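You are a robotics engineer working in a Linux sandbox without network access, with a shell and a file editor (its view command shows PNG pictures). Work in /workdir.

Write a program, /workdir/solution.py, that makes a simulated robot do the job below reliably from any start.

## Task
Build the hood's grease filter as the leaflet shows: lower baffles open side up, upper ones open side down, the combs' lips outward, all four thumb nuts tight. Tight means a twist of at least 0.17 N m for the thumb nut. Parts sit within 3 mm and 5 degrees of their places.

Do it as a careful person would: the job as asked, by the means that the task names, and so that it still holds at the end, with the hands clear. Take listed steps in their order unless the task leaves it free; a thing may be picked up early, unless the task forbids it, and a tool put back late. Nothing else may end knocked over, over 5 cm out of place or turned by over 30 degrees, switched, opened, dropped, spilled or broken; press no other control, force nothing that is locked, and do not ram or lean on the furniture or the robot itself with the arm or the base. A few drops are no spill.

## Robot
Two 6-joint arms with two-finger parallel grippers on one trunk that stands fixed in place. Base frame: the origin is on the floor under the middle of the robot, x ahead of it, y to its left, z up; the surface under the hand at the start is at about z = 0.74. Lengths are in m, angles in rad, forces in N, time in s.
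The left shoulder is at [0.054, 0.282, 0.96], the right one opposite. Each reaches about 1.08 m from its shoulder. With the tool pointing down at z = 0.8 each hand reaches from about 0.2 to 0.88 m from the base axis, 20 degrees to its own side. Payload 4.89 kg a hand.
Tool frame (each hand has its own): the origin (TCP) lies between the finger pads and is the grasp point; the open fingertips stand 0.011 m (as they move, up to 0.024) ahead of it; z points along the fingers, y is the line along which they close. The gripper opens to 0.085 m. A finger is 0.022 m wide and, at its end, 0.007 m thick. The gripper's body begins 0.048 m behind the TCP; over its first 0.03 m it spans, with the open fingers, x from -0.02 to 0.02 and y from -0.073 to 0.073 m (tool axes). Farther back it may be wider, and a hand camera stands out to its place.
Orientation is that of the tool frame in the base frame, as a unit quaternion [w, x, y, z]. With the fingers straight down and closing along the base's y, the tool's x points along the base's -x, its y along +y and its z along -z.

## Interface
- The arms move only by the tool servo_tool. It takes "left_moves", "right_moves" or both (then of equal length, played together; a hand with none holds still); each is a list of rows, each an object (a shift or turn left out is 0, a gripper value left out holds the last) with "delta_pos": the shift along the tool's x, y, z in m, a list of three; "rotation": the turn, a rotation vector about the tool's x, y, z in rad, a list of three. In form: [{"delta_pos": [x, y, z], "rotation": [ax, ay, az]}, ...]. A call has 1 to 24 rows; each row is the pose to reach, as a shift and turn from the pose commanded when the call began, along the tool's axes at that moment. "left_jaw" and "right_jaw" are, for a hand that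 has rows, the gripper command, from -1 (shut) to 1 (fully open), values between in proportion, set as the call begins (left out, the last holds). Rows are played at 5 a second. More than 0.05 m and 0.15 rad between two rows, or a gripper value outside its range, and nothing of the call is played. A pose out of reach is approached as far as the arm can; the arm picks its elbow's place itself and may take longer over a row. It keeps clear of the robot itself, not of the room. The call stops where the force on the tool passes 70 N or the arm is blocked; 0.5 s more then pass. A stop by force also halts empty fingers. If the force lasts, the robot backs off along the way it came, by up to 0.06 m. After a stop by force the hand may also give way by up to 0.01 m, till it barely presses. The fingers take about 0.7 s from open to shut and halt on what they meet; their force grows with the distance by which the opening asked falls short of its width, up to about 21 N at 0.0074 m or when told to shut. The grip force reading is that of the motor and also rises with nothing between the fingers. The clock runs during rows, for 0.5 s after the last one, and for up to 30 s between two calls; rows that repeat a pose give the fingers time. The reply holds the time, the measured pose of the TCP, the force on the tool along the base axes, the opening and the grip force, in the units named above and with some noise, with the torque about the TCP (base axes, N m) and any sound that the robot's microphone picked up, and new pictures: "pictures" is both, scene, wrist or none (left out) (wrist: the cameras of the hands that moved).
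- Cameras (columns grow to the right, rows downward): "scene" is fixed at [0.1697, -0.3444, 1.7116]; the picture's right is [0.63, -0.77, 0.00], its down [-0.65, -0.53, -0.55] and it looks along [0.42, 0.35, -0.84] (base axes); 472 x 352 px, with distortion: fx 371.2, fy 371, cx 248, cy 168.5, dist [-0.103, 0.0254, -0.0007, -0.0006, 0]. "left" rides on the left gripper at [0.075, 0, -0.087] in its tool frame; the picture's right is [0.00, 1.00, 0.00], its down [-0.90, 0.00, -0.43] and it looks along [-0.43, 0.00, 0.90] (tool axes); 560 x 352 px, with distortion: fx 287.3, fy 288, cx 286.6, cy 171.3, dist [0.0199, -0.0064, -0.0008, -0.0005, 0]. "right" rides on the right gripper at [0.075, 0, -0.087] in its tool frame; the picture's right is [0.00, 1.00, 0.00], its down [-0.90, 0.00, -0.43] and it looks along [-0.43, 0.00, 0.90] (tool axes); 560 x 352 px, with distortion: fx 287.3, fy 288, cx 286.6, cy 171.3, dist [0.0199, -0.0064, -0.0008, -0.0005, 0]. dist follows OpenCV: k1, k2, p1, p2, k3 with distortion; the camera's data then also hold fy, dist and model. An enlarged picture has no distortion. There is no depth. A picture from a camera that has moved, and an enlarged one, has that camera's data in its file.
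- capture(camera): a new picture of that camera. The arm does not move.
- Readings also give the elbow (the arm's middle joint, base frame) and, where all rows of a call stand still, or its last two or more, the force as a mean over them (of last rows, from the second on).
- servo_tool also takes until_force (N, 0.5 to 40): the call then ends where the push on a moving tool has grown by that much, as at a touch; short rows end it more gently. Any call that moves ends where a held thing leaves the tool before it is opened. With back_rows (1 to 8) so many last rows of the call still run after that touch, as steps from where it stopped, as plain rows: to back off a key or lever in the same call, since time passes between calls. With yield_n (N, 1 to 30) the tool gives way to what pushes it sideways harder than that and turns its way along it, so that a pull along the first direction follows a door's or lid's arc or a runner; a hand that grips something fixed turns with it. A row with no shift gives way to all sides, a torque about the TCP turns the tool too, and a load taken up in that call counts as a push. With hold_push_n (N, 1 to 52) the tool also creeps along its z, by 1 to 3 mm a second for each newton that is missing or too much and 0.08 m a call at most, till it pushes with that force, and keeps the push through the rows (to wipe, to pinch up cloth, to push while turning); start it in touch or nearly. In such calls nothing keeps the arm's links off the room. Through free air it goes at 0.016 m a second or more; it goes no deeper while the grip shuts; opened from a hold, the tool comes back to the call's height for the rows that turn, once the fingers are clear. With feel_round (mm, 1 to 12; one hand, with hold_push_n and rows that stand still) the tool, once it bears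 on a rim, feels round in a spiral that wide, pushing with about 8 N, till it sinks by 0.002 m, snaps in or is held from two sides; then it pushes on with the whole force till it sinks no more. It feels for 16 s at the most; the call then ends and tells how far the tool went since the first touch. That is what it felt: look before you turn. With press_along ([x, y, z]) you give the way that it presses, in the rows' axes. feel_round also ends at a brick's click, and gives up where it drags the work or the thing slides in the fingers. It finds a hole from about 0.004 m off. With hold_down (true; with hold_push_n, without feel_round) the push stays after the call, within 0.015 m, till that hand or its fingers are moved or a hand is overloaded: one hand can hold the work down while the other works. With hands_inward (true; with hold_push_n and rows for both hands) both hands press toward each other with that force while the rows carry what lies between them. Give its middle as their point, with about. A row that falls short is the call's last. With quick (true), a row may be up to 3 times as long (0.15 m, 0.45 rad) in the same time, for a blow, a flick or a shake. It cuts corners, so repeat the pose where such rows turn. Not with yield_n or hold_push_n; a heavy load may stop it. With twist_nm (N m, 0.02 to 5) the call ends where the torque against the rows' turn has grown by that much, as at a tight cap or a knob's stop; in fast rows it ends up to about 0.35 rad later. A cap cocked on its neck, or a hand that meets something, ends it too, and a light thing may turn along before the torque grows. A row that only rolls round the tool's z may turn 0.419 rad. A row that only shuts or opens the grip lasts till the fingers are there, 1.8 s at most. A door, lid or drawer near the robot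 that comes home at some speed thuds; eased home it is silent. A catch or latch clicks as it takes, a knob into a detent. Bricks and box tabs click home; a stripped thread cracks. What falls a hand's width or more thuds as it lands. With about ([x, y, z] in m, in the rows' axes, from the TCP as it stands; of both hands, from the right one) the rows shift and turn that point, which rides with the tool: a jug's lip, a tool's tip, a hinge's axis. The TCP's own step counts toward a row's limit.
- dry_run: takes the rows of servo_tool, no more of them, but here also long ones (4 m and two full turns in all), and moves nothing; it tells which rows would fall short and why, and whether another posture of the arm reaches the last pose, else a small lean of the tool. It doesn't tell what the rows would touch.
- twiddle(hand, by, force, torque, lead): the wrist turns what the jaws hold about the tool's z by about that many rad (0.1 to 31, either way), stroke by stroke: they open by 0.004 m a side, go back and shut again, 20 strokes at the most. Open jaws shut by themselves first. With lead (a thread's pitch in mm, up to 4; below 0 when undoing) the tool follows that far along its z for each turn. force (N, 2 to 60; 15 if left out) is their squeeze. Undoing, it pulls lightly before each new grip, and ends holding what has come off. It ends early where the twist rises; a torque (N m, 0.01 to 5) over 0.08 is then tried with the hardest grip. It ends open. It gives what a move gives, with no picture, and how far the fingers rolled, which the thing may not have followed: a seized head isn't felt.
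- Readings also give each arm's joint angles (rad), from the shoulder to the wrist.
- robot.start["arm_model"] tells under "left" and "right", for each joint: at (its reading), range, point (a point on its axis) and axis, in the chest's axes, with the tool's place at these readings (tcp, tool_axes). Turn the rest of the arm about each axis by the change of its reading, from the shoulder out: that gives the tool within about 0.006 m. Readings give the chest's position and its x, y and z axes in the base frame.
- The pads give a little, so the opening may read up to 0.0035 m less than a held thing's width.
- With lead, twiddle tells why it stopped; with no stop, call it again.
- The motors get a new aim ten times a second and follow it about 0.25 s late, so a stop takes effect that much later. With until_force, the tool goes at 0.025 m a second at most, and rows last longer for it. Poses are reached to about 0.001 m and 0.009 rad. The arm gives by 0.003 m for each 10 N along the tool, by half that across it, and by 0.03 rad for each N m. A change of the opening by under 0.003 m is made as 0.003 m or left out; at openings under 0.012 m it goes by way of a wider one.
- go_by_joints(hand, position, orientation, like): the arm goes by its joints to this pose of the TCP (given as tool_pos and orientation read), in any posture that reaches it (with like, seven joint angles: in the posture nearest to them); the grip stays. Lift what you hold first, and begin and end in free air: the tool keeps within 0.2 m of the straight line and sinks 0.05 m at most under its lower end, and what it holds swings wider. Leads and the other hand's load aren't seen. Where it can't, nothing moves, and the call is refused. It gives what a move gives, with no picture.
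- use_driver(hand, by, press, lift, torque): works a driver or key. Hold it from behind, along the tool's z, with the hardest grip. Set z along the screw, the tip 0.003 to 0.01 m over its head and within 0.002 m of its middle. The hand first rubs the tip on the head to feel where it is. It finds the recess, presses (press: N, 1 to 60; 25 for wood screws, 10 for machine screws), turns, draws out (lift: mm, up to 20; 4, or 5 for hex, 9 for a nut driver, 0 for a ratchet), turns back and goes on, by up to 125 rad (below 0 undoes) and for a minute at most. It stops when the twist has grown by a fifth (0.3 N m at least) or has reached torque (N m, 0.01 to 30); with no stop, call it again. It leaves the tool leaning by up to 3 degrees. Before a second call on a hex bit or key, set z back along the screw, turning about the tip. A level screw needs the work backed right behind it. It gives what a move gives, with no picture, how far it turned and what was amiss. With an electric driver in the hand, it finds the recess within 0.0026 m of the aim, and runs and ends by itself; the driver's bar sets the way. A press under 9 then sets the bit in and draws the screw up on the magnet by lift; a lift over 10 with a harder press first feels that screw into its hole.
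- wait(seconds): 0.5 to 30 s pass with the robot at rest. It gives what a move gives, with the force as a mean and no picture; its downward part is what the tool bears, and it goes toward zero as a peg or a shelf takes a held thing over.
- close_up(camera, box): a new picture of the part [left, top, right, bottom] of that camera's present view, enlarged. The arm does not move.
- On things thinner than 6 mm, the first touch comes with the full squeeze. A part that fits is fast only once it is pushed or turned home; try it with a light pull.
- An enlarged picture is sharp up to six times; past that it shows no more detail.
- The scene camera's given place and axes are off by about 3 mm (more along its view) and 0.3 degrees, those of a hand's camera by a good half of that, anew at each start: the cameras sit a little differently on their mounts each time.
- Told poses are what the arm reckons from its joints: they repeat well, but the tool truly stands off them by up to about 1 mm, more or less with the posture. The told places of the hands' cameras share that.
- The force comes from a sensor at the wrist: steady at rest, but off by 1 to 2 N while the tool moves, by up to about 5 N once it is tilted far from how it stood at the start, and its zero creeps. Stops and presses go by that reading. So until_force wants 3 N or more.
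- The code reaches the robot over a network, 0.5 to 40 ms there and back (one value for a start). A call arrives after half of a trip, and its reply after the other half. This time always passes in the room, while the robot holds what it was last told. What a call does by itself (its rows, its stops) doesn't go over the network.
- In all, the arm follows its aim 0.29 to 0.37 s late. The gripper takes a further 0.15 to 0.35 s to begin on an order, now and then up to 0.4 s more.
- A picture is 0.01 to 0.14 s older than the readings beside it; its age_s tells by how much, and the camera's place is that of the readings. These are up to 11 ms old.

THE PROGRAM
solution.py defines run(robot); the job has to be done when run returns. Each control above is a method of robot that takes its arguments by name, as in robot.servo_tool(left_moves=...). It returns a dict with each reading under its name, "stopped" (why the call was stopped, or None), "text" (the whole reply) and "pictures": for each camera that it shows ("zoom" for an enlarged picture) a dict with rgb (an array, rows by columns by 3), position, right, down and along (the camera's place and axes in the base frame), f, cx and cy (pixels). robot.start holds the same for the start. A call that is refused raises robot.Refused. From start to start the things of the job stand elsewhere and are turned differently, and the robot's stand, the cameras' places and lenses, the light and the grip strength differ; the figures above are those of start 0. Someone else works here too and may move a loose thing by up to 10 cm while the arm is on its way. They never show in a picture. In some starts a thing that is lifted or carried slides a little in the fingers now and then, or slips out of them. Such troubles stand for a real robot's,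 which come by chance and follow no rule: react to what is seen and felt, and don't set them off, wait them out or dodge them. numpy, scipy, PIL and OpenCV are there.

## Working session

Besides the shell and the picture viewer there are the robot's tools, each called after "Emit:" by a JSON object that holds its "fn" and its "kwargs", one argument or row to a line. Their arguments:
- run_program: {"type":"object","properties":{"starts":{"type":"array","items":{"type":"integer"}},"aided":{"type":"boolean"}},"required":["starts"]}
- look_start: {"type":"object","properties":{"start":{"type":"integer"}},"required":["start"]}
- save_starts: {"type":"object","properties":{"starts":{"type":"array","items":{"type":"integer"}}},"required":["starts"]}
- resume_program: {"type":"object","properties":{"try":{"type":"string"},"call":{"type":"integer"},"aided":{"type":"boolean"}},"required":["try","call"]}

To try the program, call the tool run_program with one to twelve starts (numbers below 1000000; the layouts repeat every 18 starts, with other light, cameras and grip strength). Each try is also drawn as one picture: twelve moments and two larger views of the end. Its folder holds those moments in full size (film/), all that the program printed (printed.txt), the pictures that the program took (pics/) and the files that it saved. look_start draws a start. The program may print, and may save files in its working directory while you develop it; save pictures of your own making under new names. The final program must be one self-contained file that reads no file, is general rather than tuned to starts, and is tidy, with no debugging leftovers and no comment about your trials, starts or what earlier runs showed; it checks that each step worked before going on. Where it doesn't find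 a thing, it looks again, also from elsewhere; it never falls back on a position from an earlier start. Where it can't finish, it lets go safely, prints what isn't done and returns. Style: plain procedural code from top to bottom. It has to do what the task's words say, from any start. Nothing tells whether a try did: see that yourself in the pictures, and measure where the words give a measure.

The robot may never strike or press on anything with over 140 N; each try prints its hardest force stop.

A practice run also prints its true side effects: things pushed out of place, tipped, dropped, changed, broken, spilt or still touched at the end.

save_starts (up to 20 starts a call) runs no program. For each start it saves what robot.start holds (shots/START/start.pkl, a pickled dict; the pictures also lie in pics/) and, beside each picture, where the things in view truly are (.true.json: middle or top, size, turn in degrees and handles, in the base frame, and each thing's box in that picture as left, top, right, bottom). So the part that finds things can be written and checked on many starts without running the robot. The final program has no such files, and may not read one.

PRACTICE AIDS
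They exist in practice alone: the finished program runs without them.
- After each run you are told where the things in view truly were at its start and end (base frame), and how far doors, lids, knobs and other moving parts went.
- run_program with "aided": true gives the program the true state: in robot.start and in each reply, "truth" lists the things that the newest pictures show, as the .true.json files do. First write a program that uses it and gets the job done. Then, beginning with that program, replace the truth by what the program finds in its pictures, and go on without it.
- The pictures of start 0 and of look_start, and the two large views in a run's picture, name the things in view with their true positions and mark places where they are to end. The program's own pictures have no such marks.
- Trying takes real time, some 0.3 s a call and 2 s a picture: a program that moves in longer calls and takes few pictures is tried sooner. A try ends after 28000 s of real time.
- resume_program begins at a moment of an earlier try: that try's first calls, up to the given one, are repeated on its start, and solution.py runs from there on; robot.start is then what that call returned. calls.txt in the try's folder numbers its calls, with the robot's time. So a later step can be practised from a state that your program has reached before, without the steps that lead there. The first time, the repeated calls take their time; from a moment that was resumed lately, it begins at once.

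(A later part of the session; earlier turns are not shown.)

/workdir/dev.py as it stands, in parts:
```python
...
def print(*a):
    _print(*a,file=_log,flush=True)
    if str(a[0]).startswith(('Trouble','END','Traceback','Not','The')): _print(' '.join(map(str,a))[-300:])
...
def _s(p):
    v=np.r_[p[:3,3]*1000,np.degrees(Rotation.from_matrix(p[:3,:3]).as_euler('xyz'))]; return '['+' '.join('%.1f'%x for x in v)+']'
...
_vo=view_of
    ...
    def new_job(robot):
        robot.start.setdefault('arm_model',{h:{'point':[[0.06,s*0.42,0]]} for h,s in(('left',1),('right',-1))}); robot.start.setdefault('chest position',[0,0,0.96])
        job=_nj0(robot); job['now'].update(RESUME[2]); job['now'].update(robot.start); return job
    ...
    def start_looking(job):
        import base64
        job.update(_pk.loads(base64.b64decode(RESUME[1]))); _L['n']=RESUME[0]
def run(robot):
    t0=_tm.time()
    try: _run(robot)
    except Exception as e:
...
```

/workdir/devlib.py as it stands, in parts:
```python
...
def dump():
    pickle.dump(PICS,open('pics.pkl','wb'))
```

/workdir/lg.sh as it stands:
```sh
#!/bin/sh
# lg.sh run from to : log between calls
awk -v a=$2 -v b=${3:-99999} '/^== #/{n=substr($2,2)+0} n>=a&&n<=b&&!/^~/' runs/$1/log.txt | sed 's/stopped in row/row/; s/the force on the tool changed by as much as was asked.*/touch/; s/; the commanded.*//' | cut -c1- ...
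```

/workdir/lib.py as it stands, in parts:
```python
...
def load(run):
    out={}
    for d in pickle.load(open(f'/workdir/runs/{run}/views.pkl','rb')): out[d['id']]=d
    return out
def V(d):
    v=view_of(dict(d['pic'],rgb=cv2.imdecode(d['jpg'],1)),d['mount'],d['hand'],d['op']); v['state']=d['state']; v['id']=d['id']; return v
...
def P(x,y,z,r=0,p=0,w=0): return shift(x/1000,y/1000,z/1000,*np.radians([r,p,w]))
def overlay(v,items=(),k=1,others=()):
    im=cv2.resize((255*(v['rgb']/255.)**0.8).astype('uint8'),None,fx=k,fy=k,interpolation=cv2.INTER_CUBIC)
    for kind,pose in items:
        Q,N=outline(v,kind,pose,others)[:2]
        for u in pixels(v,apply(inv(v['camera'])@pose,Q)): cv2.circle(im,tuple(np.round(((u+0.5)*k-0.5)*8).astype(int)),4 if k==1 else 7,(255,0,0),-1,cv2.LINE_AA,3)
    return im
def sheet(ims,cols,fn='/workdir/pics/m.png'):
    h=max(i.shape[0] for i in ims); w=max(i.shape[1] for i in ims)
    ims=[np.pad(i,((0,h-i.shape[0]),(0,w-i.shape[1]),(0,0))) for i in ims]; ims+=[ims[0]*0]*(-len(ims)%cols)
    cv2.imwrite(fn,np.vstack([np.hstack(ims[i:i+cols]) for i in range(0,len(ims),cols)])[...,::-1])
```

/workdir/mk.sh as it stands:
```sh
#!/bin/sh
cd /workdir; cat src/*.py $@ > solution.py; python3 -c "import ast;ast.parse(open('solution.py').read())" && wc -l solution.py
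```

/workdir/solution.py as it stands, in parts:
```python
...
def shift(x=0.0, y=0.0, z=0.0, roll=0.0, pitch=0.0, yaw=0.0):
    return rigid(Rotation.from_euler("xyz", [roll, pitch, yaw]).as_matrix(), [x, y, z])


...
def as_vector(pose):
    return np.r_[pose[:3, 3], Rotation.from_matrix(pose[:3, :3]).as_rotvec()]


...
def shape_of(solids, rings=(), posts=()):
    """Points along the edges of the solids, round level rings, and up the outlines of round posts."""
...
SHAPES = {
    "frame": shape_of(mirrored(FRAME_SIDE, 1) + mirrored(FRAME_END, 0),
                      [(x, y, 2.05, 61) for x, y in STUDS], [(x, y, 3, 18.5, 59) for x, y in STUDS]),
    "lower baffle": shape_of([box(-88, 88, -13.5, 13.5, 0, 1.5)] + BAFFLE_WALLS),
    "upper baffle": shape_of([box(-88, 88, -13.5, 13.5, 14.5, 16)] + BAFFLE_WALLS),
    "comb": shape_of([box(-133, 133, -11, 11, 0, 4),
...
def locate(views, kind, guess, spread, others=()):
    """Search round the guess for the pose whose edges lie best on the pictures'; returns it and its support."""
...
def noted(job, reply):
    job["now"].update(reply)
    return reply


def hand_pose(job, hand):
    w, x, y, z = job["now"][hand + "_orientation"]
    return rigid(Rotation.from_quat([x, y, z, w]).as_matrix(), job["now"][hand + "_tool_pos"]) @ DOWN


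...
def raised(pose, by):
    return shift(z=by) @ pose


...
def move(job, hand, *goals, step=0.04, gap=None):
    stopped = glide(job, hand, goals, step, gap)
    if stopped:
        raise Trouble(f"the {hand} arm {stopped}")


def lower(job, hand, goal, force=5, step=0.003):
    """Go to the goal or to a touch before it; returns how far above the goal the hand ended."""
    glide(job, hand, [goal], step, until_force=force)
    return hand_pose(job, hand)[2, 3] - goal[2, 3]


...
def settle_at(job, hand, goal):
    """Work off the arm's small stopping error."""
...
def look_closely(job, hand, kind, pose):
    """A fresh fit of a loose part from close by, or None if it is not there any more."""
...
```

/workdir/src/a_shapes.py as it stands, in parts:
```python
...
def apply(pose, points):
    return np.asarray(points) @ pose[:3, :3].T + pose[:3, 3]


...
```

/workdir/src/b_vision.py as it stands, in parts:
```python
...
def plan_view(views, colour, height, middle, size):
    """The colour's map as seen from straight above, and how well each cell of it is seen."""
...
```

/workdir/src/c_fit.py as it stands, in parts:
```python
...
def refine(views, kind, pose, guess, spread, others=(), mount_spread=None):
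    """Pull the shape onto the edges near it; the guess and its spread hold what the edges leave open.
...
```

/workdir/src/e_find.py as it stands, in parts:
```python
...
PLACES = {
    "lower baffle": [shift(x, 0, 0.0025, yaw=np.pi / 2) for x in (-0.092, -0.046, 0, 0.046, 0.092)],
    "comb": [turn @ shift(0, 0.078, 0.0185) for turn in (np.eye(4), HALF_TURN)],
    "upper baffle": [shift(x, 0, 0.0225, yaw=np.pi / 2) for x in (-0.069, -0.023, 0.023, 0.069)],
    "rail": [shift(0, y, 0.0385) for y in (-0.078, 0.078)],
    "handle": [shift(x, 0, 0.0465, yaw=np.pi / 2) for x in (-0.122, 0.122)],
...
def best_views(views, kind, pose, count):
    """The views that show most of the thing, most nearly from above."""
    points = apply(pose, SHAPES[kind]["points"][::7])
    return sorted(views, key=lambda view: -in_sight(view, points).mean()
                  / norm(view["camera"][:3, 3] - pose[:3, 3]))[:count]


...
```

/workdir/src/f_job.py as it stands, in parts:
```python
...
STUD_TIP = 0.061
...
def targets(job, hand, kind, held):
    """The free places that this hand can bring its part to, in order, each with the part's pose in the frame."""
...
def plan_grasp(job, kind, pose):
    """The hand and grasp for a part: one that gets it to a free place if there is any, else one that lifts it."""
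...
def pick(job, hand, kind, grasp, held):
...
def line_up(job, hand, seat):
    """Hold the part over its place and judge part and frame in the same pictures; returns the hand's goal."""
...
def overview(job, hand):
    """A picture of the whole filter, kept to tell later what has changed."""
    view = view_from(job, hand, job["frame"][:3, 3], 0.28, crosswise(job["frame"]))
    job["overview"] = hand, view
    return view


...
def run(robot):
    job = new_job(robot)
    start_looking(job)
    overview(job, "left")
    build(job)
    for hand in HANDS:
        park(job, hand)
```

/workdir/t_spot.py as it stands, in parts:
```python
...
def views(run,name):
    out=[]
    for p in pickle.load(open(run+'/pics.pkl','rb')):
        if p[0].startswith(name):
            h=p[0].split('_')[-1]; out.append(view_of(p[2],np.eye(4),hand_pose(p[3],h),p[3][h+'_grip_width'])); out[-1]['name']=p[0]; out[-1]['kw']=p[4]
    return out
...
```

View /workdir/pics/m.png

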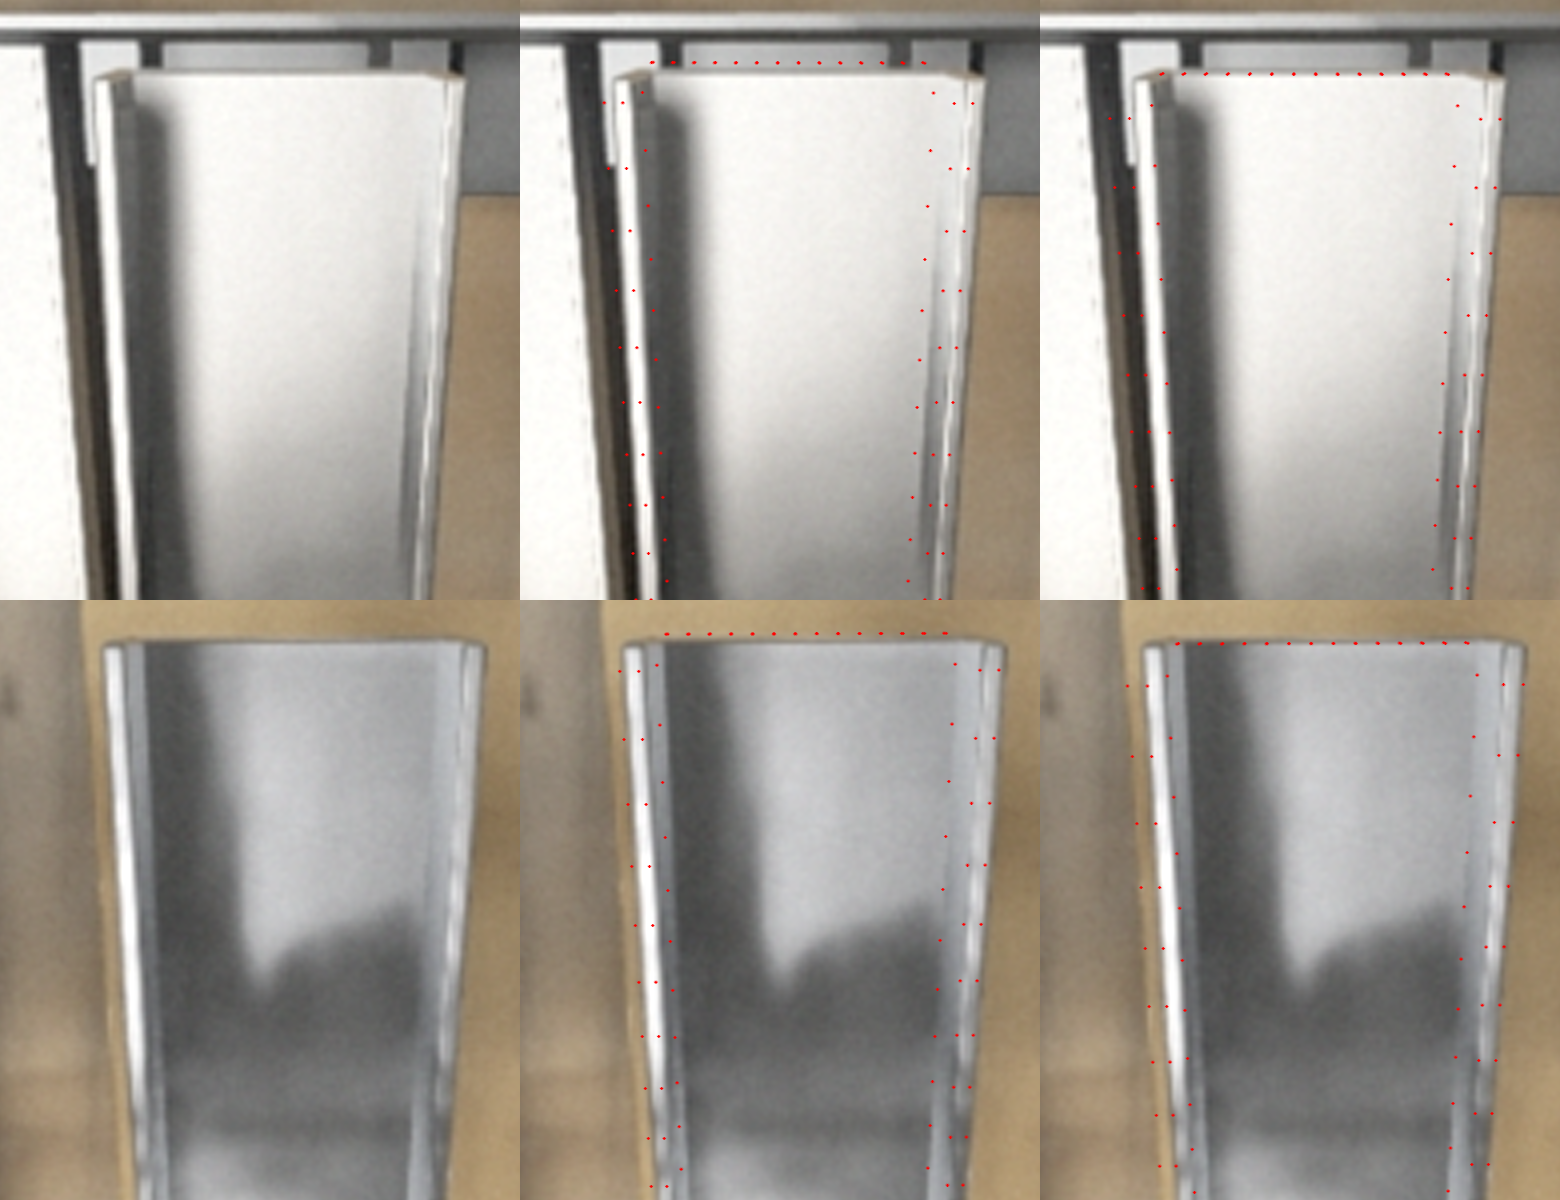

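```bash
cd /workdir; python3 - <<'EOF'
import glob,re,numpy as np
np.set_printoptions(precision=1,suppress=True,linewidth=170)
for f in sorted(glob.glob('runs/017_*/log.txt')):
    prev=None
    for l in open(f):
        if l.startswith('=='): k=' '.join(l.split()[3:]); prev=None
        m=re.search(r'#(\d+) held \[(.*)\] (.*)',l)
        if m:
            h=np.array(m[2].split(),float)
            if prev is not None:
                d=h-prev; d[3:]=(d[3:]+180)%360-180
                if abs(d[0])>2.3 or abs(d[2])>3 or abs(d[4])>2.5: print(f[9:-8],k,m[1],d,m[3])
            prev=h
EOF
echo; grep -h -B6 "left the tool" runs/017_start{2,10,12}/log.txt | grep -v "^Trouble"| cut -c1-100 | grep "==\|examine\|STOP"; echo start4; ./lg.sh 017_start4 436 470 | grep -v "held\|stock" | cut -c1-100;  ./lg.sh 017_start4 535 550| grep -v "held\|stock" | cut -c1-100
```

```text
start10 lower baffle 0 59 [-0.6  0.2 -4.5 -0.2  3.6  0. ] 0.82
start15 lower baffle 3 131 [-0.5  0.1  5.   0.7 -0.4  0. ] 0.67
start2 lower baffle 4 164 [-1.5  0.1 -3.4 -0.1  3.9  0.3] 0.72
start4 lower baffle 4 164 [-0.2  0.  -2.8  0.2 -2.6  0. ] 0.71
start7 lower baffle 2 106 [ 0.7 -0.3  6.  -0.1  0.1  0. ] 0.69
start9 lower baffle 1 104 [-0.8  0.  -4.2 -0.1  3.7  0. ] 0.80

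== #551 t1443 nut 17
    #555 examine nut -> nut [725.8 -61.0 749.8 -1.7 0.7 -0.0] 0.47
   #559 t1458 STOP stopped in row 4 (right hand): the held thing left the tool; the commanded pose i
== #329 t555 rail 12
    #333 examine rail -> rail [813.3 180.1 755.1 -0.7 -0.2 90.0] 0.69
   #339 t571 STOP stopped in row 4 (left hand): the held thing left the tool; the commanded pose is 
== #254 t443 upper baffle 9
    #258 examine upper baffle -> upper baffle [618.7 -308.6 748.2 0.3 -0.1 1.1] 0.87
   #262 t460 STOP stopped in row 4 (right hand): the held thing left the tool; the commanded pose is
start4
== #437 t892 nut 16
    #441 examine nut -> nut [566.3 -108.2 748.4 -0.8 1.9 -0.0] 0.53
  #443 lower short -0.2 F [0.1, -0.5, 0.3]
  picked right w 23.8 f 40.3 F [0.6, -0.3, -0.3]
  #450 frame [660.0 79.5 740.3 -0.0 0.0 90.0] 0.78
   #456 t918 STOP row 5 (right hand): touch
  #456 lower short 8.8 F [0.6, -0.7, -0.2]
  #461 frame [659.6 79.5 740.4 -0.0 0.0 89.9] 0.77
   #467 t931 STOP row 7 (right hand): touch
  #467 lower short 7.8 F [0.3, -0.6, -0.3]
   #468 t952 STOP the grip shut on nothing
Trouble: the nut did not get tight: the grip shut on nothing
== #468 t952 RECOVER 16
    #474 examine nut -> nut [671.9 -103.2 747.6 2.2 1.5 0.0] 0.78
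    #472 examine nut -> nut [721.8 -77.3 747.6 0.8 58.0 90.2] 0.67
== #535 t1370 nut 18
    #539 examine nut -> nut [722.8 -79.9 746.2 -2.0 47.3 89.9] 0.52
   #541 t1381 STOP row 1 (right hand): touch
  #541 lower short 36.4 F [2.7, -2.9, 2.5]
Trouble: the fingers met something above the nut
== #541 t1381 RECOVER 18
    #545 examine nut -> nut [722.8 -80.1 744.3 -0.8 47.4 90.0] 0.80
== #547 t1390 nut 18
    #551 examine nut -> nut [722.9 -80.0 745.9 -1.9 47.5 89.9] 0.49
   #553 t1402 STOP row 2 (right hand): touch
  #553 lower short 33.9 F [1.4, -2.9, 4.0]
Trouble: the fingers met something above the nut
```

```bash
cd /workdir; for s in 8 12; do echo start $s; awk '/== .*nut 1[67]/{p=1} p' runs/017_start$s/log.txt | grep "examine\|aside\|Trouble" | cut -c1-100 | head -12; done; python3 - <<'EOF'
from lib import *
import re
ims=[]
for run,ids in (('017_start8',None),('017_start12',None)):
    D=load(run); L=open(f'runs/{run}/log.txt').read().split('\n')
    ids=[int(L[i-1].split()[0][1:]) for i,l in enumerate(L) if 'nut is not where' in l][:2]
    for i in ids[:1]:
        for j in (i-2,i):
            v=V(D[j]); print(v['rgb'].shape); ims.append(cv2.resize(overlay(v),(560,352)))
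D=load('017_start2'); i=[k for k in D if 591<k<596][0]; ims.append(overlay(V(D[i])))
D=load('017_start10'); i=[k for k in D if 339<k<350]; ims.append(overlay(V(D[i[0]])))
sheet(ims,3)
EOF
```

```text
start 8
    #519 examine nut -> nut [589.6 -54.1 748.9 0.8 2.1 0.0] 0.43
Trouble: the nut is not where it was
    #523 examine nut -> nut [590.3 -54.6 747.2 -0.5 -0.5 0.0] 0.69
    #529 examine nut -> nut [643.5 -54.6 748.4 -1.2 0.3 -0.0] 0.48
Trouble: the nut did not get tight: the grip shut on nothing
    #574 examine nut -> nut [574.8 -9.7 738.2 -3.8 -4.6 0.2] 0.76
    #579 examine nut -> nut [537.1 -54.6 748.5 -1.0 0.8 -0.0] 0.46
    #604 examine nut -> nut [590.0 -54.6 748.7 -1.2 1.1 -0.0] 0.44
Trouble: the nut is not where it was
start 12
    #457 examine nut -> nut [640.2 -59.3 749.2 1.5 -0.5 -0.0] 0.50
    #482 examine nut -> nut [516.1 -59.9 749.1 1.0 1.9 0.0] 0.50
Trouble: the nut did not go onto its stud
  aside [421.0 11.0 740.0 0.1 0.0 -90.0]
    #531 examine nut -> nut [421.6 11.6 739.7 -0.6 1.7 -0.0] 0.44
Trouble: the nut is not where it was
    #535 examine nut -> nut [421.0 11.6 739.5 0.3 2.8 0.0] 0.71
    #542 examine nut -> nut [688.6 -333.1 757.8 -0.7 46.8 -0.0] 0.23
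Trouble: the nut is not where it was
    #553 examine nut -> nut [421.4 12.3 739.3 0.9 1.3 0.0] 0.45
Trouble: the nut is not where it was
    #557 examine nut -> nut [421.1 11.6 740.1 0.4 1.9 0.0] 0.73
(350, 560, 3)
(350, 560, 3)
(350, 560, 3)
(350, 560, 3)
```

View /workdir/pics/m.png

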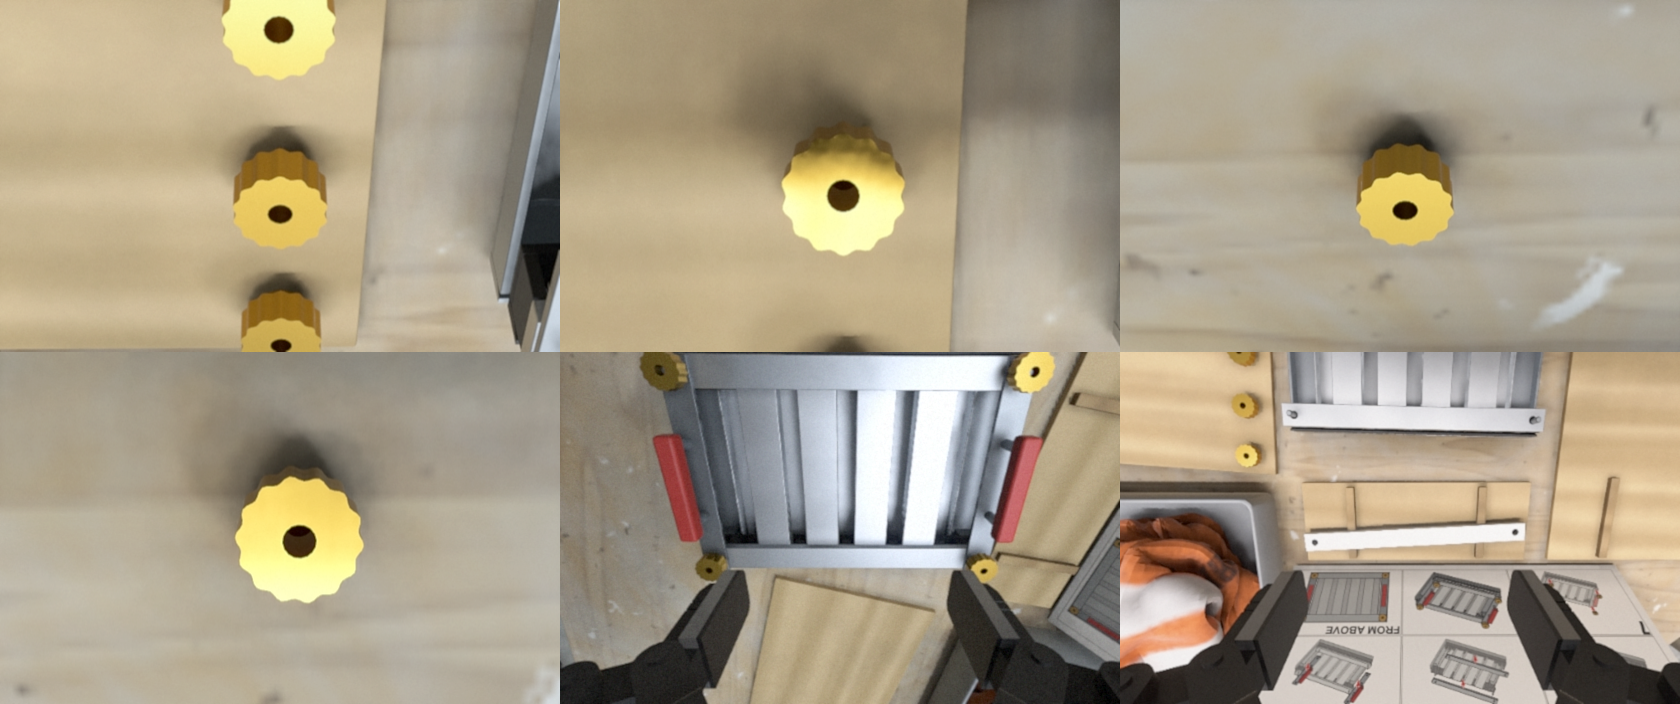

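```bash
cd /workdir; cat > t_nut.py <<'EOF'
from lib import *
import re
cases=[]
for run in ('017_start1','017_start7','017_start10','017_start11','017_start12','017_start4','017_start2','017_start8'):
    D=load(run); L=open(f'runs/{run}/log.txt').read().split('\n'); k=None; n=0
    for i,l in enumerate(L):
        if l.startswith('=='): k=l.split()[3]; n=0
        m=re.search(r'#(\d+) held \[(.*)\]',l)
        if m and k=='nut':
            n+=1; h=P(*map(float,m[2].split()))
            if n==1: h0=h
            if n==2 and h0[2,2]>0.9:
                j=int(m[1]); vs=[V(D[q]) for q in (j-2,j)]
                cases.append(([dict(v,camera=inv(v['hand'])@v['camera'],hand=np.eye(4)) for v in vs],h0))
print(len(cases))
for r,hole,rp in ((12.1,3.3,12.3),(11.9,3.3,12.1),(11.8,3.2,12.0),(11.7,3.1,11.9),(11.9,3.1,12.1)):
    SHAPES['nut']=shape_of([], [(0, 0, hole, 16), (0, 0, r, 16), (0, 0, r, 5), (0, 0, 7, 0), (0, 0, hole, 0)],[(0, 0, rp, 5, 16), (0, 0, 7, 0, 5)])
    out=[]
    for vs,h0 in cases:
        p,s=locate(vs,'nut',P(0,0,-31.8),(0.004,0.0005,0.002,0.008,0.04,0.004)); out.append(np.r_[p[:3,3]*1000,np.degrees(as_vector(p)[4]),s])
    print(r,hole,np.mean(out,0),np.std(out,0))
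EOF
python3 t_nut.py
cat > res.py <<'EOF'
# res.py run:call [run:call ...] [extra.py]
import sys,pickle,base64,os
R={}
for a in sys.argv[1:]:
    if a.endswith('.py'): continue
    run,n=a.split(':'); n=int(n)
    st,now=pickle.load(open(f'runs/{run}/states.pkl','rb'))[n]
    d=pickle.loads(st); ov=d.pop('overview_id',None)
    if ov:
        v=[x for x in pickle.load(open(f'runs/{run}/views.pkl','rb')) if x['id']==ov[1]]
        if v: v[0].pop('state'); d['ov']=(ov[0],v[0])
        else:
            import re
            src=open(f'runs/{run}/solution.py').read(); old=eval(re.search(r'^RESUME=(.*)$',src,re.M)[1])
            d['ov']=[o for o in (pickle.loads(base64.b64decode(x[1])).get('ov') for x in old.values()) if o and o[1]['id']==ov[1]][0]
    R[now['t']]=(n,base64.b64encode(pickle.dumps(d)).decode(),now)
open('resume_state.txt','w').write(f'\nRESUME={R!r}\n')
os.system('./mk.sh resume_state.txt dev.py '+' '.join(a for a in sys.argv[1:] if a.endswith('.py')))
EOF
python3 - <<'EOF'
p='/workdir/dev.py'; s=open(p).read()
s=s.replace("        robot.start.setdefault('arm_model'","        global RESUME\n        RESUME=RESUME[min(RESUME,key=lambda t:abs(t-robot.start['t']))]\n        robot.start.setdefault('arm_model'")
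s=s.replace("_L['n']=RESUME[0]\n","""_L['n']=RESUME[0]
        if 'ov' in job:
            h,d=job.pop('ov'); job['overview']=h,dict(_vo(dict(d['pic'],rgb=cv2.imdecode(d['jpg'],1)),d['mount'],d['hand'],d['op']),id=d['id'])
""")
open(p,'w').write(s)
p='/workdir/src/f_job.py'; s=open(p).read()
s=s.replace('''    overview(job, "left")
''','')
open(p,'w').write(s)
EOF
cat > ex8.py <<'EOF'

def build(job):
    robot=job['robot']
    if job['now']['t']>1000:
        kind='nut'; job['placed'].append(('nut',1)); job['frame']=shift(0.5805,0.0844,0.7404,yaw=np.radians(172.0))
    else: kind='handle'
    i=next(i for i,(o,_) in enumerate(job['loose']) if o==kind); _,pose=job['loose'].pop(i)
    pose=look_closely(job,plan_grasp(job,kind,pose)[0],kind,pose)
    hand,grasp,held=plan_grasp(job,kind,pose); pick(job,hand,kind,grasp,held)
    number,seat=targets(job,hand,kind,job['held'][hand][1])[0]
    for dx,dy in ((0,0),(2,0),(-3,0),(0,2.5),(-2,-3)):
        goal=line_up(job,hand,seat); g=goal@shift(dx/1000,dy/1000)
        start=raised(g,STUD_TIP+0.004-seat[2,3])
        move(job,hand,raised(start,0.008),start,step=0.01); settle_at(job,hand,start)
        sh=lower(job,hand,raised(g,-0.003),4,0.002); t=job['now']['t']
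        r=noted(job,robot.servo_tool(**{hand+'_moves':[{}]*2},hold_push_n=5,feel_round=5))
        _print(dx,dy,'short %.1f'%(sh*1000-3),'->',(inv(goal)@hand_pose(job,hand))[:3,3]*1000,'dt %.1f'%(r['t']-t),r[hand+'_contact_force'],r['stopped'],[l[:200] for l in r['text'].split('\n') if not l.startswith(('left','right','chest','t:','stopped'))],_s(job['frame']),_s(job['held'][hand][1]))
        move(job,hand,raised(hand_pose(job,hand),0.03),step=0.01)
EOF
python3 res.py 013_start3:477 017_start5:344 ex8.py
```

```text
32
12.1 3.3 [  1.38   0.2  -33.38  -0.37   0.7 ] [0.61 0.47 0.52 0.34 0.05]
11.9 3.3 [  0.66   0.19 -32.29  -0.75   0.68] [0.6  0.48 0.5  0.34 0.04]
11.8 3.2 [  0.26   0.18 -31.66  -0.98   0.7 ] [0.61 0.49 0.51 0.35 0.04]
11.7 3.1 [ -0.2    0.18 -30.94  -1.21   0.72] [0.62 0.49 0.53 0.37 0.04]
11.9 3.1 [  0.57   0.19 -32.08  -0.9    0.74] [0.62 0.48 0.51 0.32 0.04]
1153 solution.py
```

Emit:
{"fn": "resume_program", "kwargs": {
  "try": "013_start3",
  "call": 477
}}

```text
start 3: the program ran to its end; ended at 1241 s after 70 calls; force stops 0; side effects: none; picture: runs/018_start3/film.png
truly, at the start (base frame, m): grease filter frame middle [0.58, 0.084, 0.771], turned -8.0 degrees; baffle middle [0.577, 0.599, 0.748], turned 130.0 degrees; baffle middle [0.665, 0.456, 0.756], turned -90.0 degrees; baffle middle [0.648, 0.393, 0.756], turned 84.0 degrees; baffle middle [0.665, 0.336, 0.756], turned -90.0 degrees; baffle middle [0.639, 0.268, 0.756], turned 85.0 degrees; baffle middle [0.665, -0.167, 0.756], turned 90.0 degrees; baffle middle [0.665, -0.229, 0.756], turned 90.0 degrees; baffle middle [0.665, -0.291, 0.756], turned 90.0 degrees; baffle middle [0.665, -0.353, 0.756], turned 90.0 degrees; spacer comb middle [0.798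, 0.396, 0.766], turned 90.0 degrees; clamp rail middle [0.807, 0.081, 0.76], turned -90.0 degrees; filter handle middle [0.665, -0.412, 0.767], turned 0.0 degrees; spacer comb middle [0.86, 0.396, 0.766], turned -90.0 degrees; clamp rail middle [0.863, 0.081, 0.76], turned -90.0 degrees; filter handle middle [0.557, -0.469, 0.766], turned -175.0 degrees
truly, at the end (base frame, m): grease filter frame middle [0.566, -0.055, 0.775], turned 41.0 degrees; baffle middle [0.533, -0.085, 0.756], turned -139.0 degrees; baffle middle [0.568, -0.056, 0.756], turned 41.0 degrees; baffle middle [0.602, -0.026, 0.756], turned -140.0 degrees; baffle middle [0.637, 0.004, 0.756], turned 40.0 degrees; baffle middle [0.498, -0.116, 0.756], turned -139.0 degrees; baffle middle [0.618, -0.01, 0.776], turned -139.0 degrees; baffle middle [0.549, -0.069, 0.776], turned -139.0 degrees; baffle middle [0.583, -0.04, 0.776], turned -139.0 degrees; baffle middle [0.514, -0.101, 0.776], turned -140.0 degrees; spacer comb middle [0.515, 0.006, 0.77], turned 41.0 degrees; clamp rail middle [0.515, 0.004, 0.784], turned 41.0 degrees; filter handle middle [0.658, 0.026, 0.811], turned 131.0 degrees; spacer comb middle [0.618, -0.116, 0.778], turned -139.0 degrees; clamp rail middle [0.617, -0.113, 0.792], turned 40.0 degrees; filter handle middle [0.472, -0.133, 0.811], turned -49.0 degrees
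0 0 short 5.7 -> [ 0.1 -2.1  5.4] dt 4.1 [-2.5, -4.9, 2.1] stopped in row 2 (right hand): it sank and bears again, or is held from two sides; the commanded pose is now the measured one ['the right tool went since the first touch: [-0.0006, -0.002, -0.0004]'] [580.4 83.9 740.3 0.0 0.0 171.9] [1.2 0.3 -34.2 -0.0 0.4 -0.0]
2 0 short 5.4 -> [ 1.6 -1.2  4.9] dt 5.1 [-0.3, 0.0, -0.4] stopped in row 2 (right hand): it sank and bears again, or is held from two sides; the commanded pose is now the measured one ['the right tool went since the first touch: [0.0, -0.0011, -0.0003]'] [579.6 83.7 740.5 0.0 0.0 172.3] [1.3 0.4 -34.3 -0.1 1.5 -0.0]
-3 0 short 9.6 -> [ 0.7 -1.1  5.1] dt 10.6 [-1.2, 1.2, -0.2] stopped in row 2 (right hand): it sank and bears again, or is held from two sides; the commanded pose is now the measured one ['the right tool went since the first touch: [0.0035, -0.0015, -0.0039]'] [580.1 82.3 740.3 0.0 0.0 172.7] [1.5 0.2 -34.3 -0.0 2.1 -0.0]
0 2.5 short 9.5 -> [ 0.8 -0.2  5.9] dt 6.7 [-0.7, 0.5, 0.2] stopped in row 2 (right hand): it sank and bears again, or is held from two sides; the commanded pose is now the measured one ['the right tool went since the first touch: [0.0002, -0.0028, -0.0038]'] [579.2 81.3 740.2 0.0 0.0 173.1] [1.4 0.3 -33.8 -0.1 2.5 -0.0]
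-2 -3 short 9.6 -> [ 1.1 -0.9  5.7] dt 9.2 [-0.5, 1.0, 1.2] stopped in row 2 (right hand): it sank and bears again, or is held from two sides; the commanded pose is now the measured one ['the right tool went since the first touch: [0.0027, 0.0017, -0.0039]'] [578.7 80.6 740.5 0.0 0.0 173.4] [1.3 0.1 -33.7 -0.0 3.0 -0.0]
nd, *route(job, hand, home))
    ~~~~^^^^^^^^^^^^^^^^^^^^^^^^^^^^^^^^^^^^
  File "solution.py", line 560, in move
    raise Trouble(f"the {hand} arm {stopped}")
<run_path>.Trouble: the right arm stopped in row 10 (right hand): the held thing left the tool; the commanded pose is now the measured one

END calls 547 placed 17 t 1241 real 161
```

Emit:
{"fn": "resume_program", "kwargs": {
  "try": "017_start5",
  "call": 344
}}

```text
start 5: the program ran to its end; ended at 732 s after 70 calls; force stops 0; side effects: gf handle0 is still touched; picture: runs/019_start5/film.png
truly, at the start (base frame, m): grease filter frame middle [0.545, 0.174, 0.771], turned 8.0 degrees; baffle middle [0.496, 0.653, 0.748], turned 102.0 degrees; baffle middle [0.615, 0.506, 0.756], turned -90.0 degrees; baffle middle [0.615, 0.446, 0.756], turned -90.0 degrees; baffle middle [0.615, 0.386, 0.756], turned -90.0 degrees; baffle middle [0.615, 0.326, 0.756], turned -90.0 degrees; baffle middle [0.596, -0.12, 0.756], turned 92.0 degrees; baffle middle [0.599, -0.182, 0.756], turned 92.0 degrees; baffle middle [0.601, -0.244, 0.756], turned 92.0 degrees; baffle middle [0.604, -0.306, 0.756], turned 92.0 degrees; spacer comb middle [0.748, 0.446, 0.766], turned 90.0 degrees; clamp rail middle [0.757, 0.131, 0.76], turned -90.0 degrees; filter handle middle [0.606, -0.365, 0.767], turned 2.0 degrees; spacer comb middle [0.794, 0.452, 0.766], turned 93.0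 degrees; clamp rail middle [0.813, 0.131, 0.76], turned -90.0 degrees; filter handle middle [0.526, -0.437, 0.767], turned 20.0 degrees
truly, at the end (base frame, m): grease filter frame middle [0.542, 0.172, 0.771], turned 8.0 degrees; baffle middle [0.541, 0.173, 0.751], turned 8.0 degrees; baffle middle [0.45, 0.16, 0.751], turned -172.0 degrees; baffle middle [0.587, 0.179, 0.751], turned -172.0 degrees; baffle middle [0.633, 0.185, 0.751], turned -172.0 degrees; baffle middle [0.495, 0.167, 0.751], turned -172.0 degrees; baffle middle [0.565, 0.176, 0.771], turned 8.0 degrees; baffle middle [0.474, 0.164, 0.771], turned 8.0 degrees; baffle middle [0.519, 0.169, 0.771], turned 8.0 degrees; baffle middle [0.612, 0.182, 0.771], turned 8.0 degrees; spacer comb middle [0.554, 0.093, 0.769], turned -172.0 degrees; clamp rail middle [0.531, 0.249, 0.784], turned 8.0 degrees; filter handle middle [0.42, -0.52, 1.051], turned 0.0 degrees; spacer comb middle [0.532, 0.251, 0.769], turned 8.0 degrees; clamp rail middle [0.552, 0.095, 0.784], turned 8.0 degrees; filter handle middle [0.526, -0.437, 0.767], turned 20.0 degrees
0 0 short 9.0 -> [ 0.5 -3.4  2.5] dt 6.5 [1.0, 1.1, 0.9] stopped in row 2 (right hand): it sank and bears again, or is held from two sides; the commanded pose is now the measured one ['the right tool went since the first touch: [-0.0031, -0.0008, 0.0002]'] [547.6 173.0 740.1 0.0 0.0 7.7] [0.1 0.6 -46.7 -0.6 -0.1 0.1]
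2 0 short 15.6 -> [ 0.9 -0.9  1.9] dt 5.0 [0.3, -0.1, 0.5] stopped in row 2 (right hand): it sank and bears again, or is held from two sides; the commanded pose is now the measured one ['the right tool went since the first touch: [-0.0012, 0.0015, -0.0135]'] [547.6 172.8 740.3 0.0 0.0 7.6] [0.3 0.8 -46.6 -0.4 -0.3 0.1]
-3 0 short 15.3 -> [-1.2 -0.7  2.1] dt 5.4 [0.6, -0.1, 0.4] stopped in row 2 (right hand): it sank and bears again, or is held from two sides; the commanded pose is now the measured one ['the right tool went since the first touch: [-0.0004, -0.0021, -0.0135]'] [547.4 172.7 740.2 0.0 0.0 7.6] [0.4 0.7 -46.5 -0.4 -0.7 0.1]
0 2.5 short 15.1 -> [-0.1 -0.1  1.7] dt 5.9 [0.7, 0.0, 0.5] stopped in row 2 (right hand): it sank and bears again, or is held from two sides; the commanded pose is now the measured one ['the right tool went since the first touch: [-0.0022, -0.0004, -0.0135]'] [547.5 172.7 740.3 0.0 0.0 7.6] [0.6 0.8 -46.7 -0.5 -1.0 0.0]
-2 -3 short 13.3 -> [ 1.9 -4.8  1.3] dt 10.3 [1.0, 0.3, -0.5] stopped in row 2 (right hand): it sank and bears again, or is held from two sides; the commanded pose is now the measured one ['the right tool went since the first touch: [-0.0022, -0.0043, -0.0001]'] [547.4 172.4 740.3 0.0 0.0 7.7] [1.1 0.9 -47.0 -0.3 -1.3 0.1]
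END calls 414 placed 13 t 732 real 161
```

```bash
cd /workdir; grep -n "examine nut\|stock\|no loose" runs/017_start11/log.txt | cut -c1-120 | awk 'NR<=9 || NR>14' | head -34; python3 - <<'EOF'
from lib import *
D=load('017_start11')
views=[V(D[k]) for k in sorted(D) if 493<k<=520][:12]
im,cells=plan_view(views,'brass',0.021,np.array([0.66,-0.0]),150)
ims=[np.dstack([im*255]*3).astype('uint8')]
ims[0]=cv2.resize(ims[0],(352,352))
for v in best_views(views,'nut',P(700,-55,748),5): ims.append(overlay(v))
sheet(ims,3)
EOF
```

```text
26:~   #24 examine nut -> nut [623.0 -53.1 747.7 2.4 -1.9 -0.0] 0.82
27:~   #22 examine nut -> nut [781.7 -60.7 748.2 -0.6 -2.0 0.0] 0.80
28:~   #13 examine nut -> nut [724.1 -72.4 748.4 -1.1 -2.7 0.0] 0.79
29:stock {'lower baffle': 5, 'comb': 2, 'upper baffle': 4, 'rail': 2, 'handle': 2, 'nut': 3}
66:stock {'lower baffle': 2, 'comb': 2, 'upper baffle': 4, 'rail': 2, 'handle': 2, 'nut': 3}
196:    #422 examine nut -> nut [622.6 -53.9 749.1 -0.5 -0.6 0.0] 0.51
209:    #447 examine nut -> nut [781.0 -60.1 749.5 1.4 1.2 0.0] 0.58
222:    #472 examine nut -> nut [723.7 -72.3 749.0 -1.2 -0.4 0.0] 0.60
235:stock {'lower baffle': 0, 'comb': 0, 'upper baffle': 0, 'rail': 0, 'handle': 0, 'nut': 0}
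263:    #580 examine nut -> nut [421.5 29.4 739.1 0.1 -0.6 -0.0] 0.48
```

View /workdir/pics/m.png

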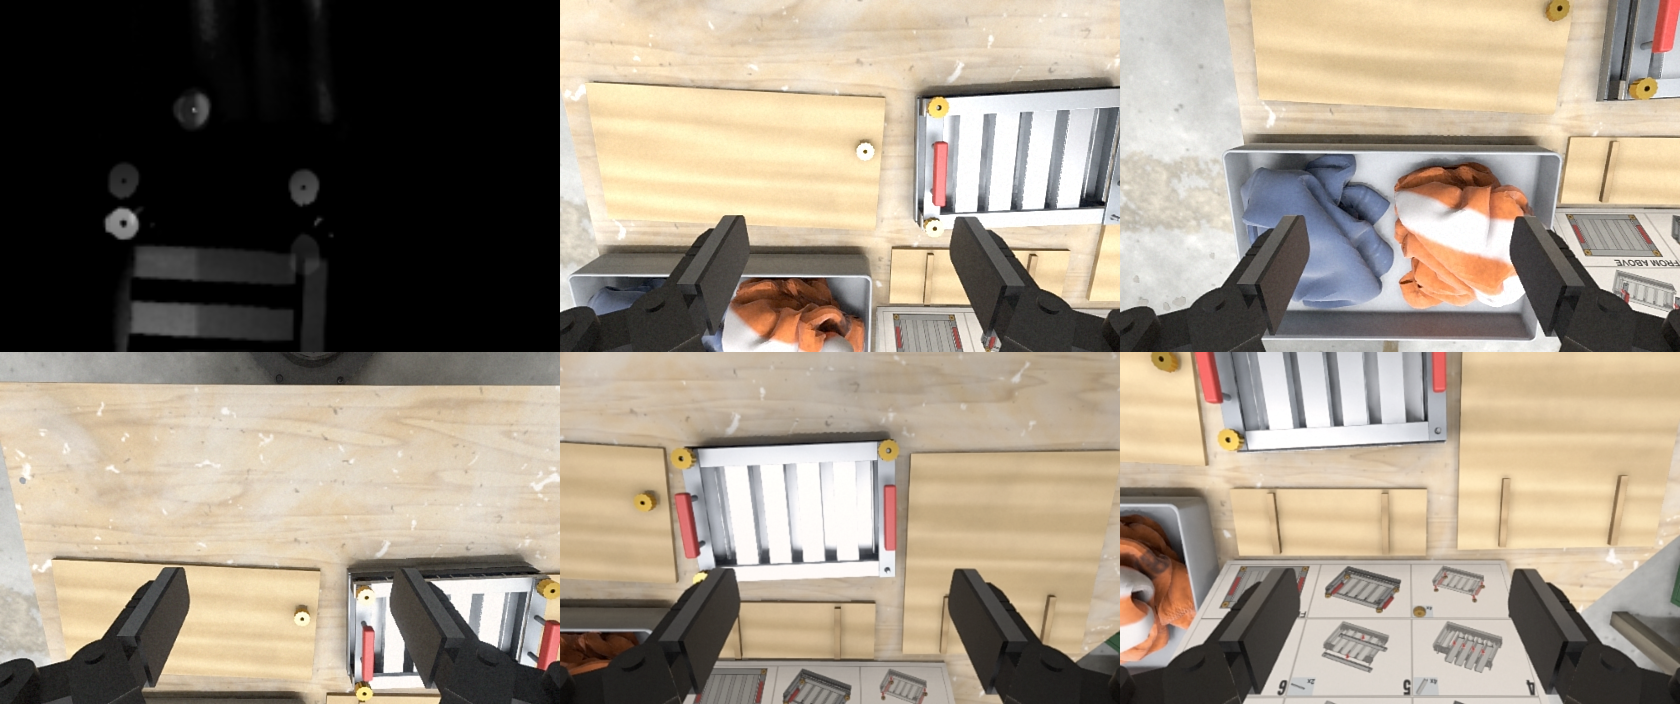

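```bash
cd /workdir; cat > t_asm.py <<'EOF'
from lib import *
def joined(parts):
    return {"points": np.vstack([apply(pose, SHAPES[k]["points"]) for k,pose in parts]),
            "ways": np.vstack([SHAPES[k]["ways"]@pose[:3,:3].T for k,pose in parts]),
            "bulge": np.concatenate([SHAPES[k]["bulge"] for k,pose in parts]),
            "faces": np.vstack([SHAPES[k]["faces"]@inv(pose) for k,pose in parts])}
out=[]; rng=np.random.default_rng(0)
sp=(0.004,0.004,0.0015,0.001,0.001,0.015)
def fit(views,st,g):
    p,s=locate(views,'filter',g,sp)
    p2,s2,_=refine(views,'frame',p,p,(0.0005,0.0005,0.0005,0.0005,0.0005,0.003),[(k,p@PLACES[k][n]) for k,n in st['placed']])
    return p,s,p2,s2
for run in sys.argv[1:]:
  D=load(run)
  ids=[int(l.split()[0][1:]) for l in open(f'runs/{run}/log.txt') if ' frame [' in l and l.startswith('  #')]
  for i in ids:
    st=D[i]['state']
    if not st['held']: continue
    hand,(k,h)=list(st['held'].items())[0]
    views=[V(D[j]) for j in sorted(D) if i-3<=j<=i][-2:]
    for w in views: w['holds']=[(k,w['hand']@h)]
    SHAPES['filter']=joined([('frame',np.eye(4))]+[(kk,PLACES[kk][n]) for kk,n in st['placed']])
    g=st['frame']
    a=fit(views,st,g); b=fit(views[1:],st,g)
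    an=rng.uniform(0,6.28); w=g@shift(*(rng.uniform(0.015,0.05)*np.array([np.cos(an),np.sin(an)])),yaw=rng.normal()*0.05)
    c=fit(views,st,w)
    seatpt=inv(a[2])@views[1]['hand']@h
    e=lambda p:norm((p@seatpt-a[2]@seatpt)[:2,3])*1000
    out.append((k,len(st['placed']),a[1],a[3],e(a[0]),b[1],b[3],e(b[0]),e(b[2]),c[1],c[3],e(c[2])))
pickle.dump(out,open(f'o_{sys.argv[1]}.pkl','wb'))
EOF
(OMP_NUM_THREADS=1 python3 t_asm.py 017_start1 017_start2 017_start4 017_start7 & OMP_NUM_THREADS=1 python3 t_asm.py 017_start8 017_start10 017_start11 017_start12; wait); python3 - <<'EOF'
import pickle,numpy as np
np.set_printoptions(precision=2,suppress=True,linewidth=170)
o=pickle.load(open('/workdir/o_017_start1.pkl','rb'))+pickle.load(open('/workdir/o_017_start8.pkl','rb'))
print('two: sup, supF, e(comp) | hover: sup supF e(comp) e(frame) | wrong: sup supF e')
for k in ('lower baffle','comb','upper baffle','rail','handle','nut'):
    a=np.array([x[2:] for x in o if x[0]==k]); w=a[a[:,-1]>4]
    print(k,len(a)); print('  min',a[:,:7].min(0),'\n  med',np.median(a[:,:7],0),np.median(w[:,7:9],0),'\n  max',a[:,:7].max(0),w[:,7:9].max(0))
EOF
```

```text
two: sup, supF, e(comp) | hover: sup supF e(comp) e(frame) | wrong: sup supF e
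lower baffle 49
  min [0.6  0.67 0.   0.58 0.68 0.02 0.02] 
  med [0.69 0.74 0.09 0.71 0.78 0.13 0.11] [0.32 0.26] 
  max [0.82 0.82 0.3  0.83 0.83 0.3  0.39] [0.55 0.55]
comb 16
  min [0.58 0.67 0.1  0.61 0.62 0.65 0.35] 
  med [0.62 0.72 0.3  0.65 0.72 1.03 0.85] [0.34 0.25] 
  max [0.68 0.78 0.74 0.72 0.83 1.43 1.32] [0.49 0.51]
upper baffle 33
  min [0.55 0.61 0.07 0.55 0.65 0.05 0.04] 
  med [0.64 0.81 0.27 0.64 0.81 0.36 0.15] [0.29 0.27] 
  max [0.74 0.84 1.05 0.75 0.88 1.11 0.77] [0.42 0.57]
rail 17
  min [0.47 0.63 0.04 0.56 0.   0.39 0.39] 
  med [0.58 0.7  0.45 0.65 0.   1.39 1.39] [0.25 0.26] 
  max [0.65 0.83 1.08 0.73 0.   2.14 2.14] [0.43 0.46]
handle 18
  min [0.54 0.   0.   0.55 0.   0.   0.  ] 
  med [0.59 0.85 0.38 0.67 0.   0.63 0.63] [0.34 0.35] 
  max [0.66 0.88 0.82 0.78 0.83 1.51 1.13] [0.39 0.45]
nut 45
  min [0.51 0.61 0.02 0.46 0.39 0.06 0.07] 
  med [0.55 0.79 0.29 0.62 0.76 0.73 0.57] [0.26 0.29] 
  max [0.6  0.92 0.76 0.7  0.9  2.19 1.74] [0.42 0.73]
```

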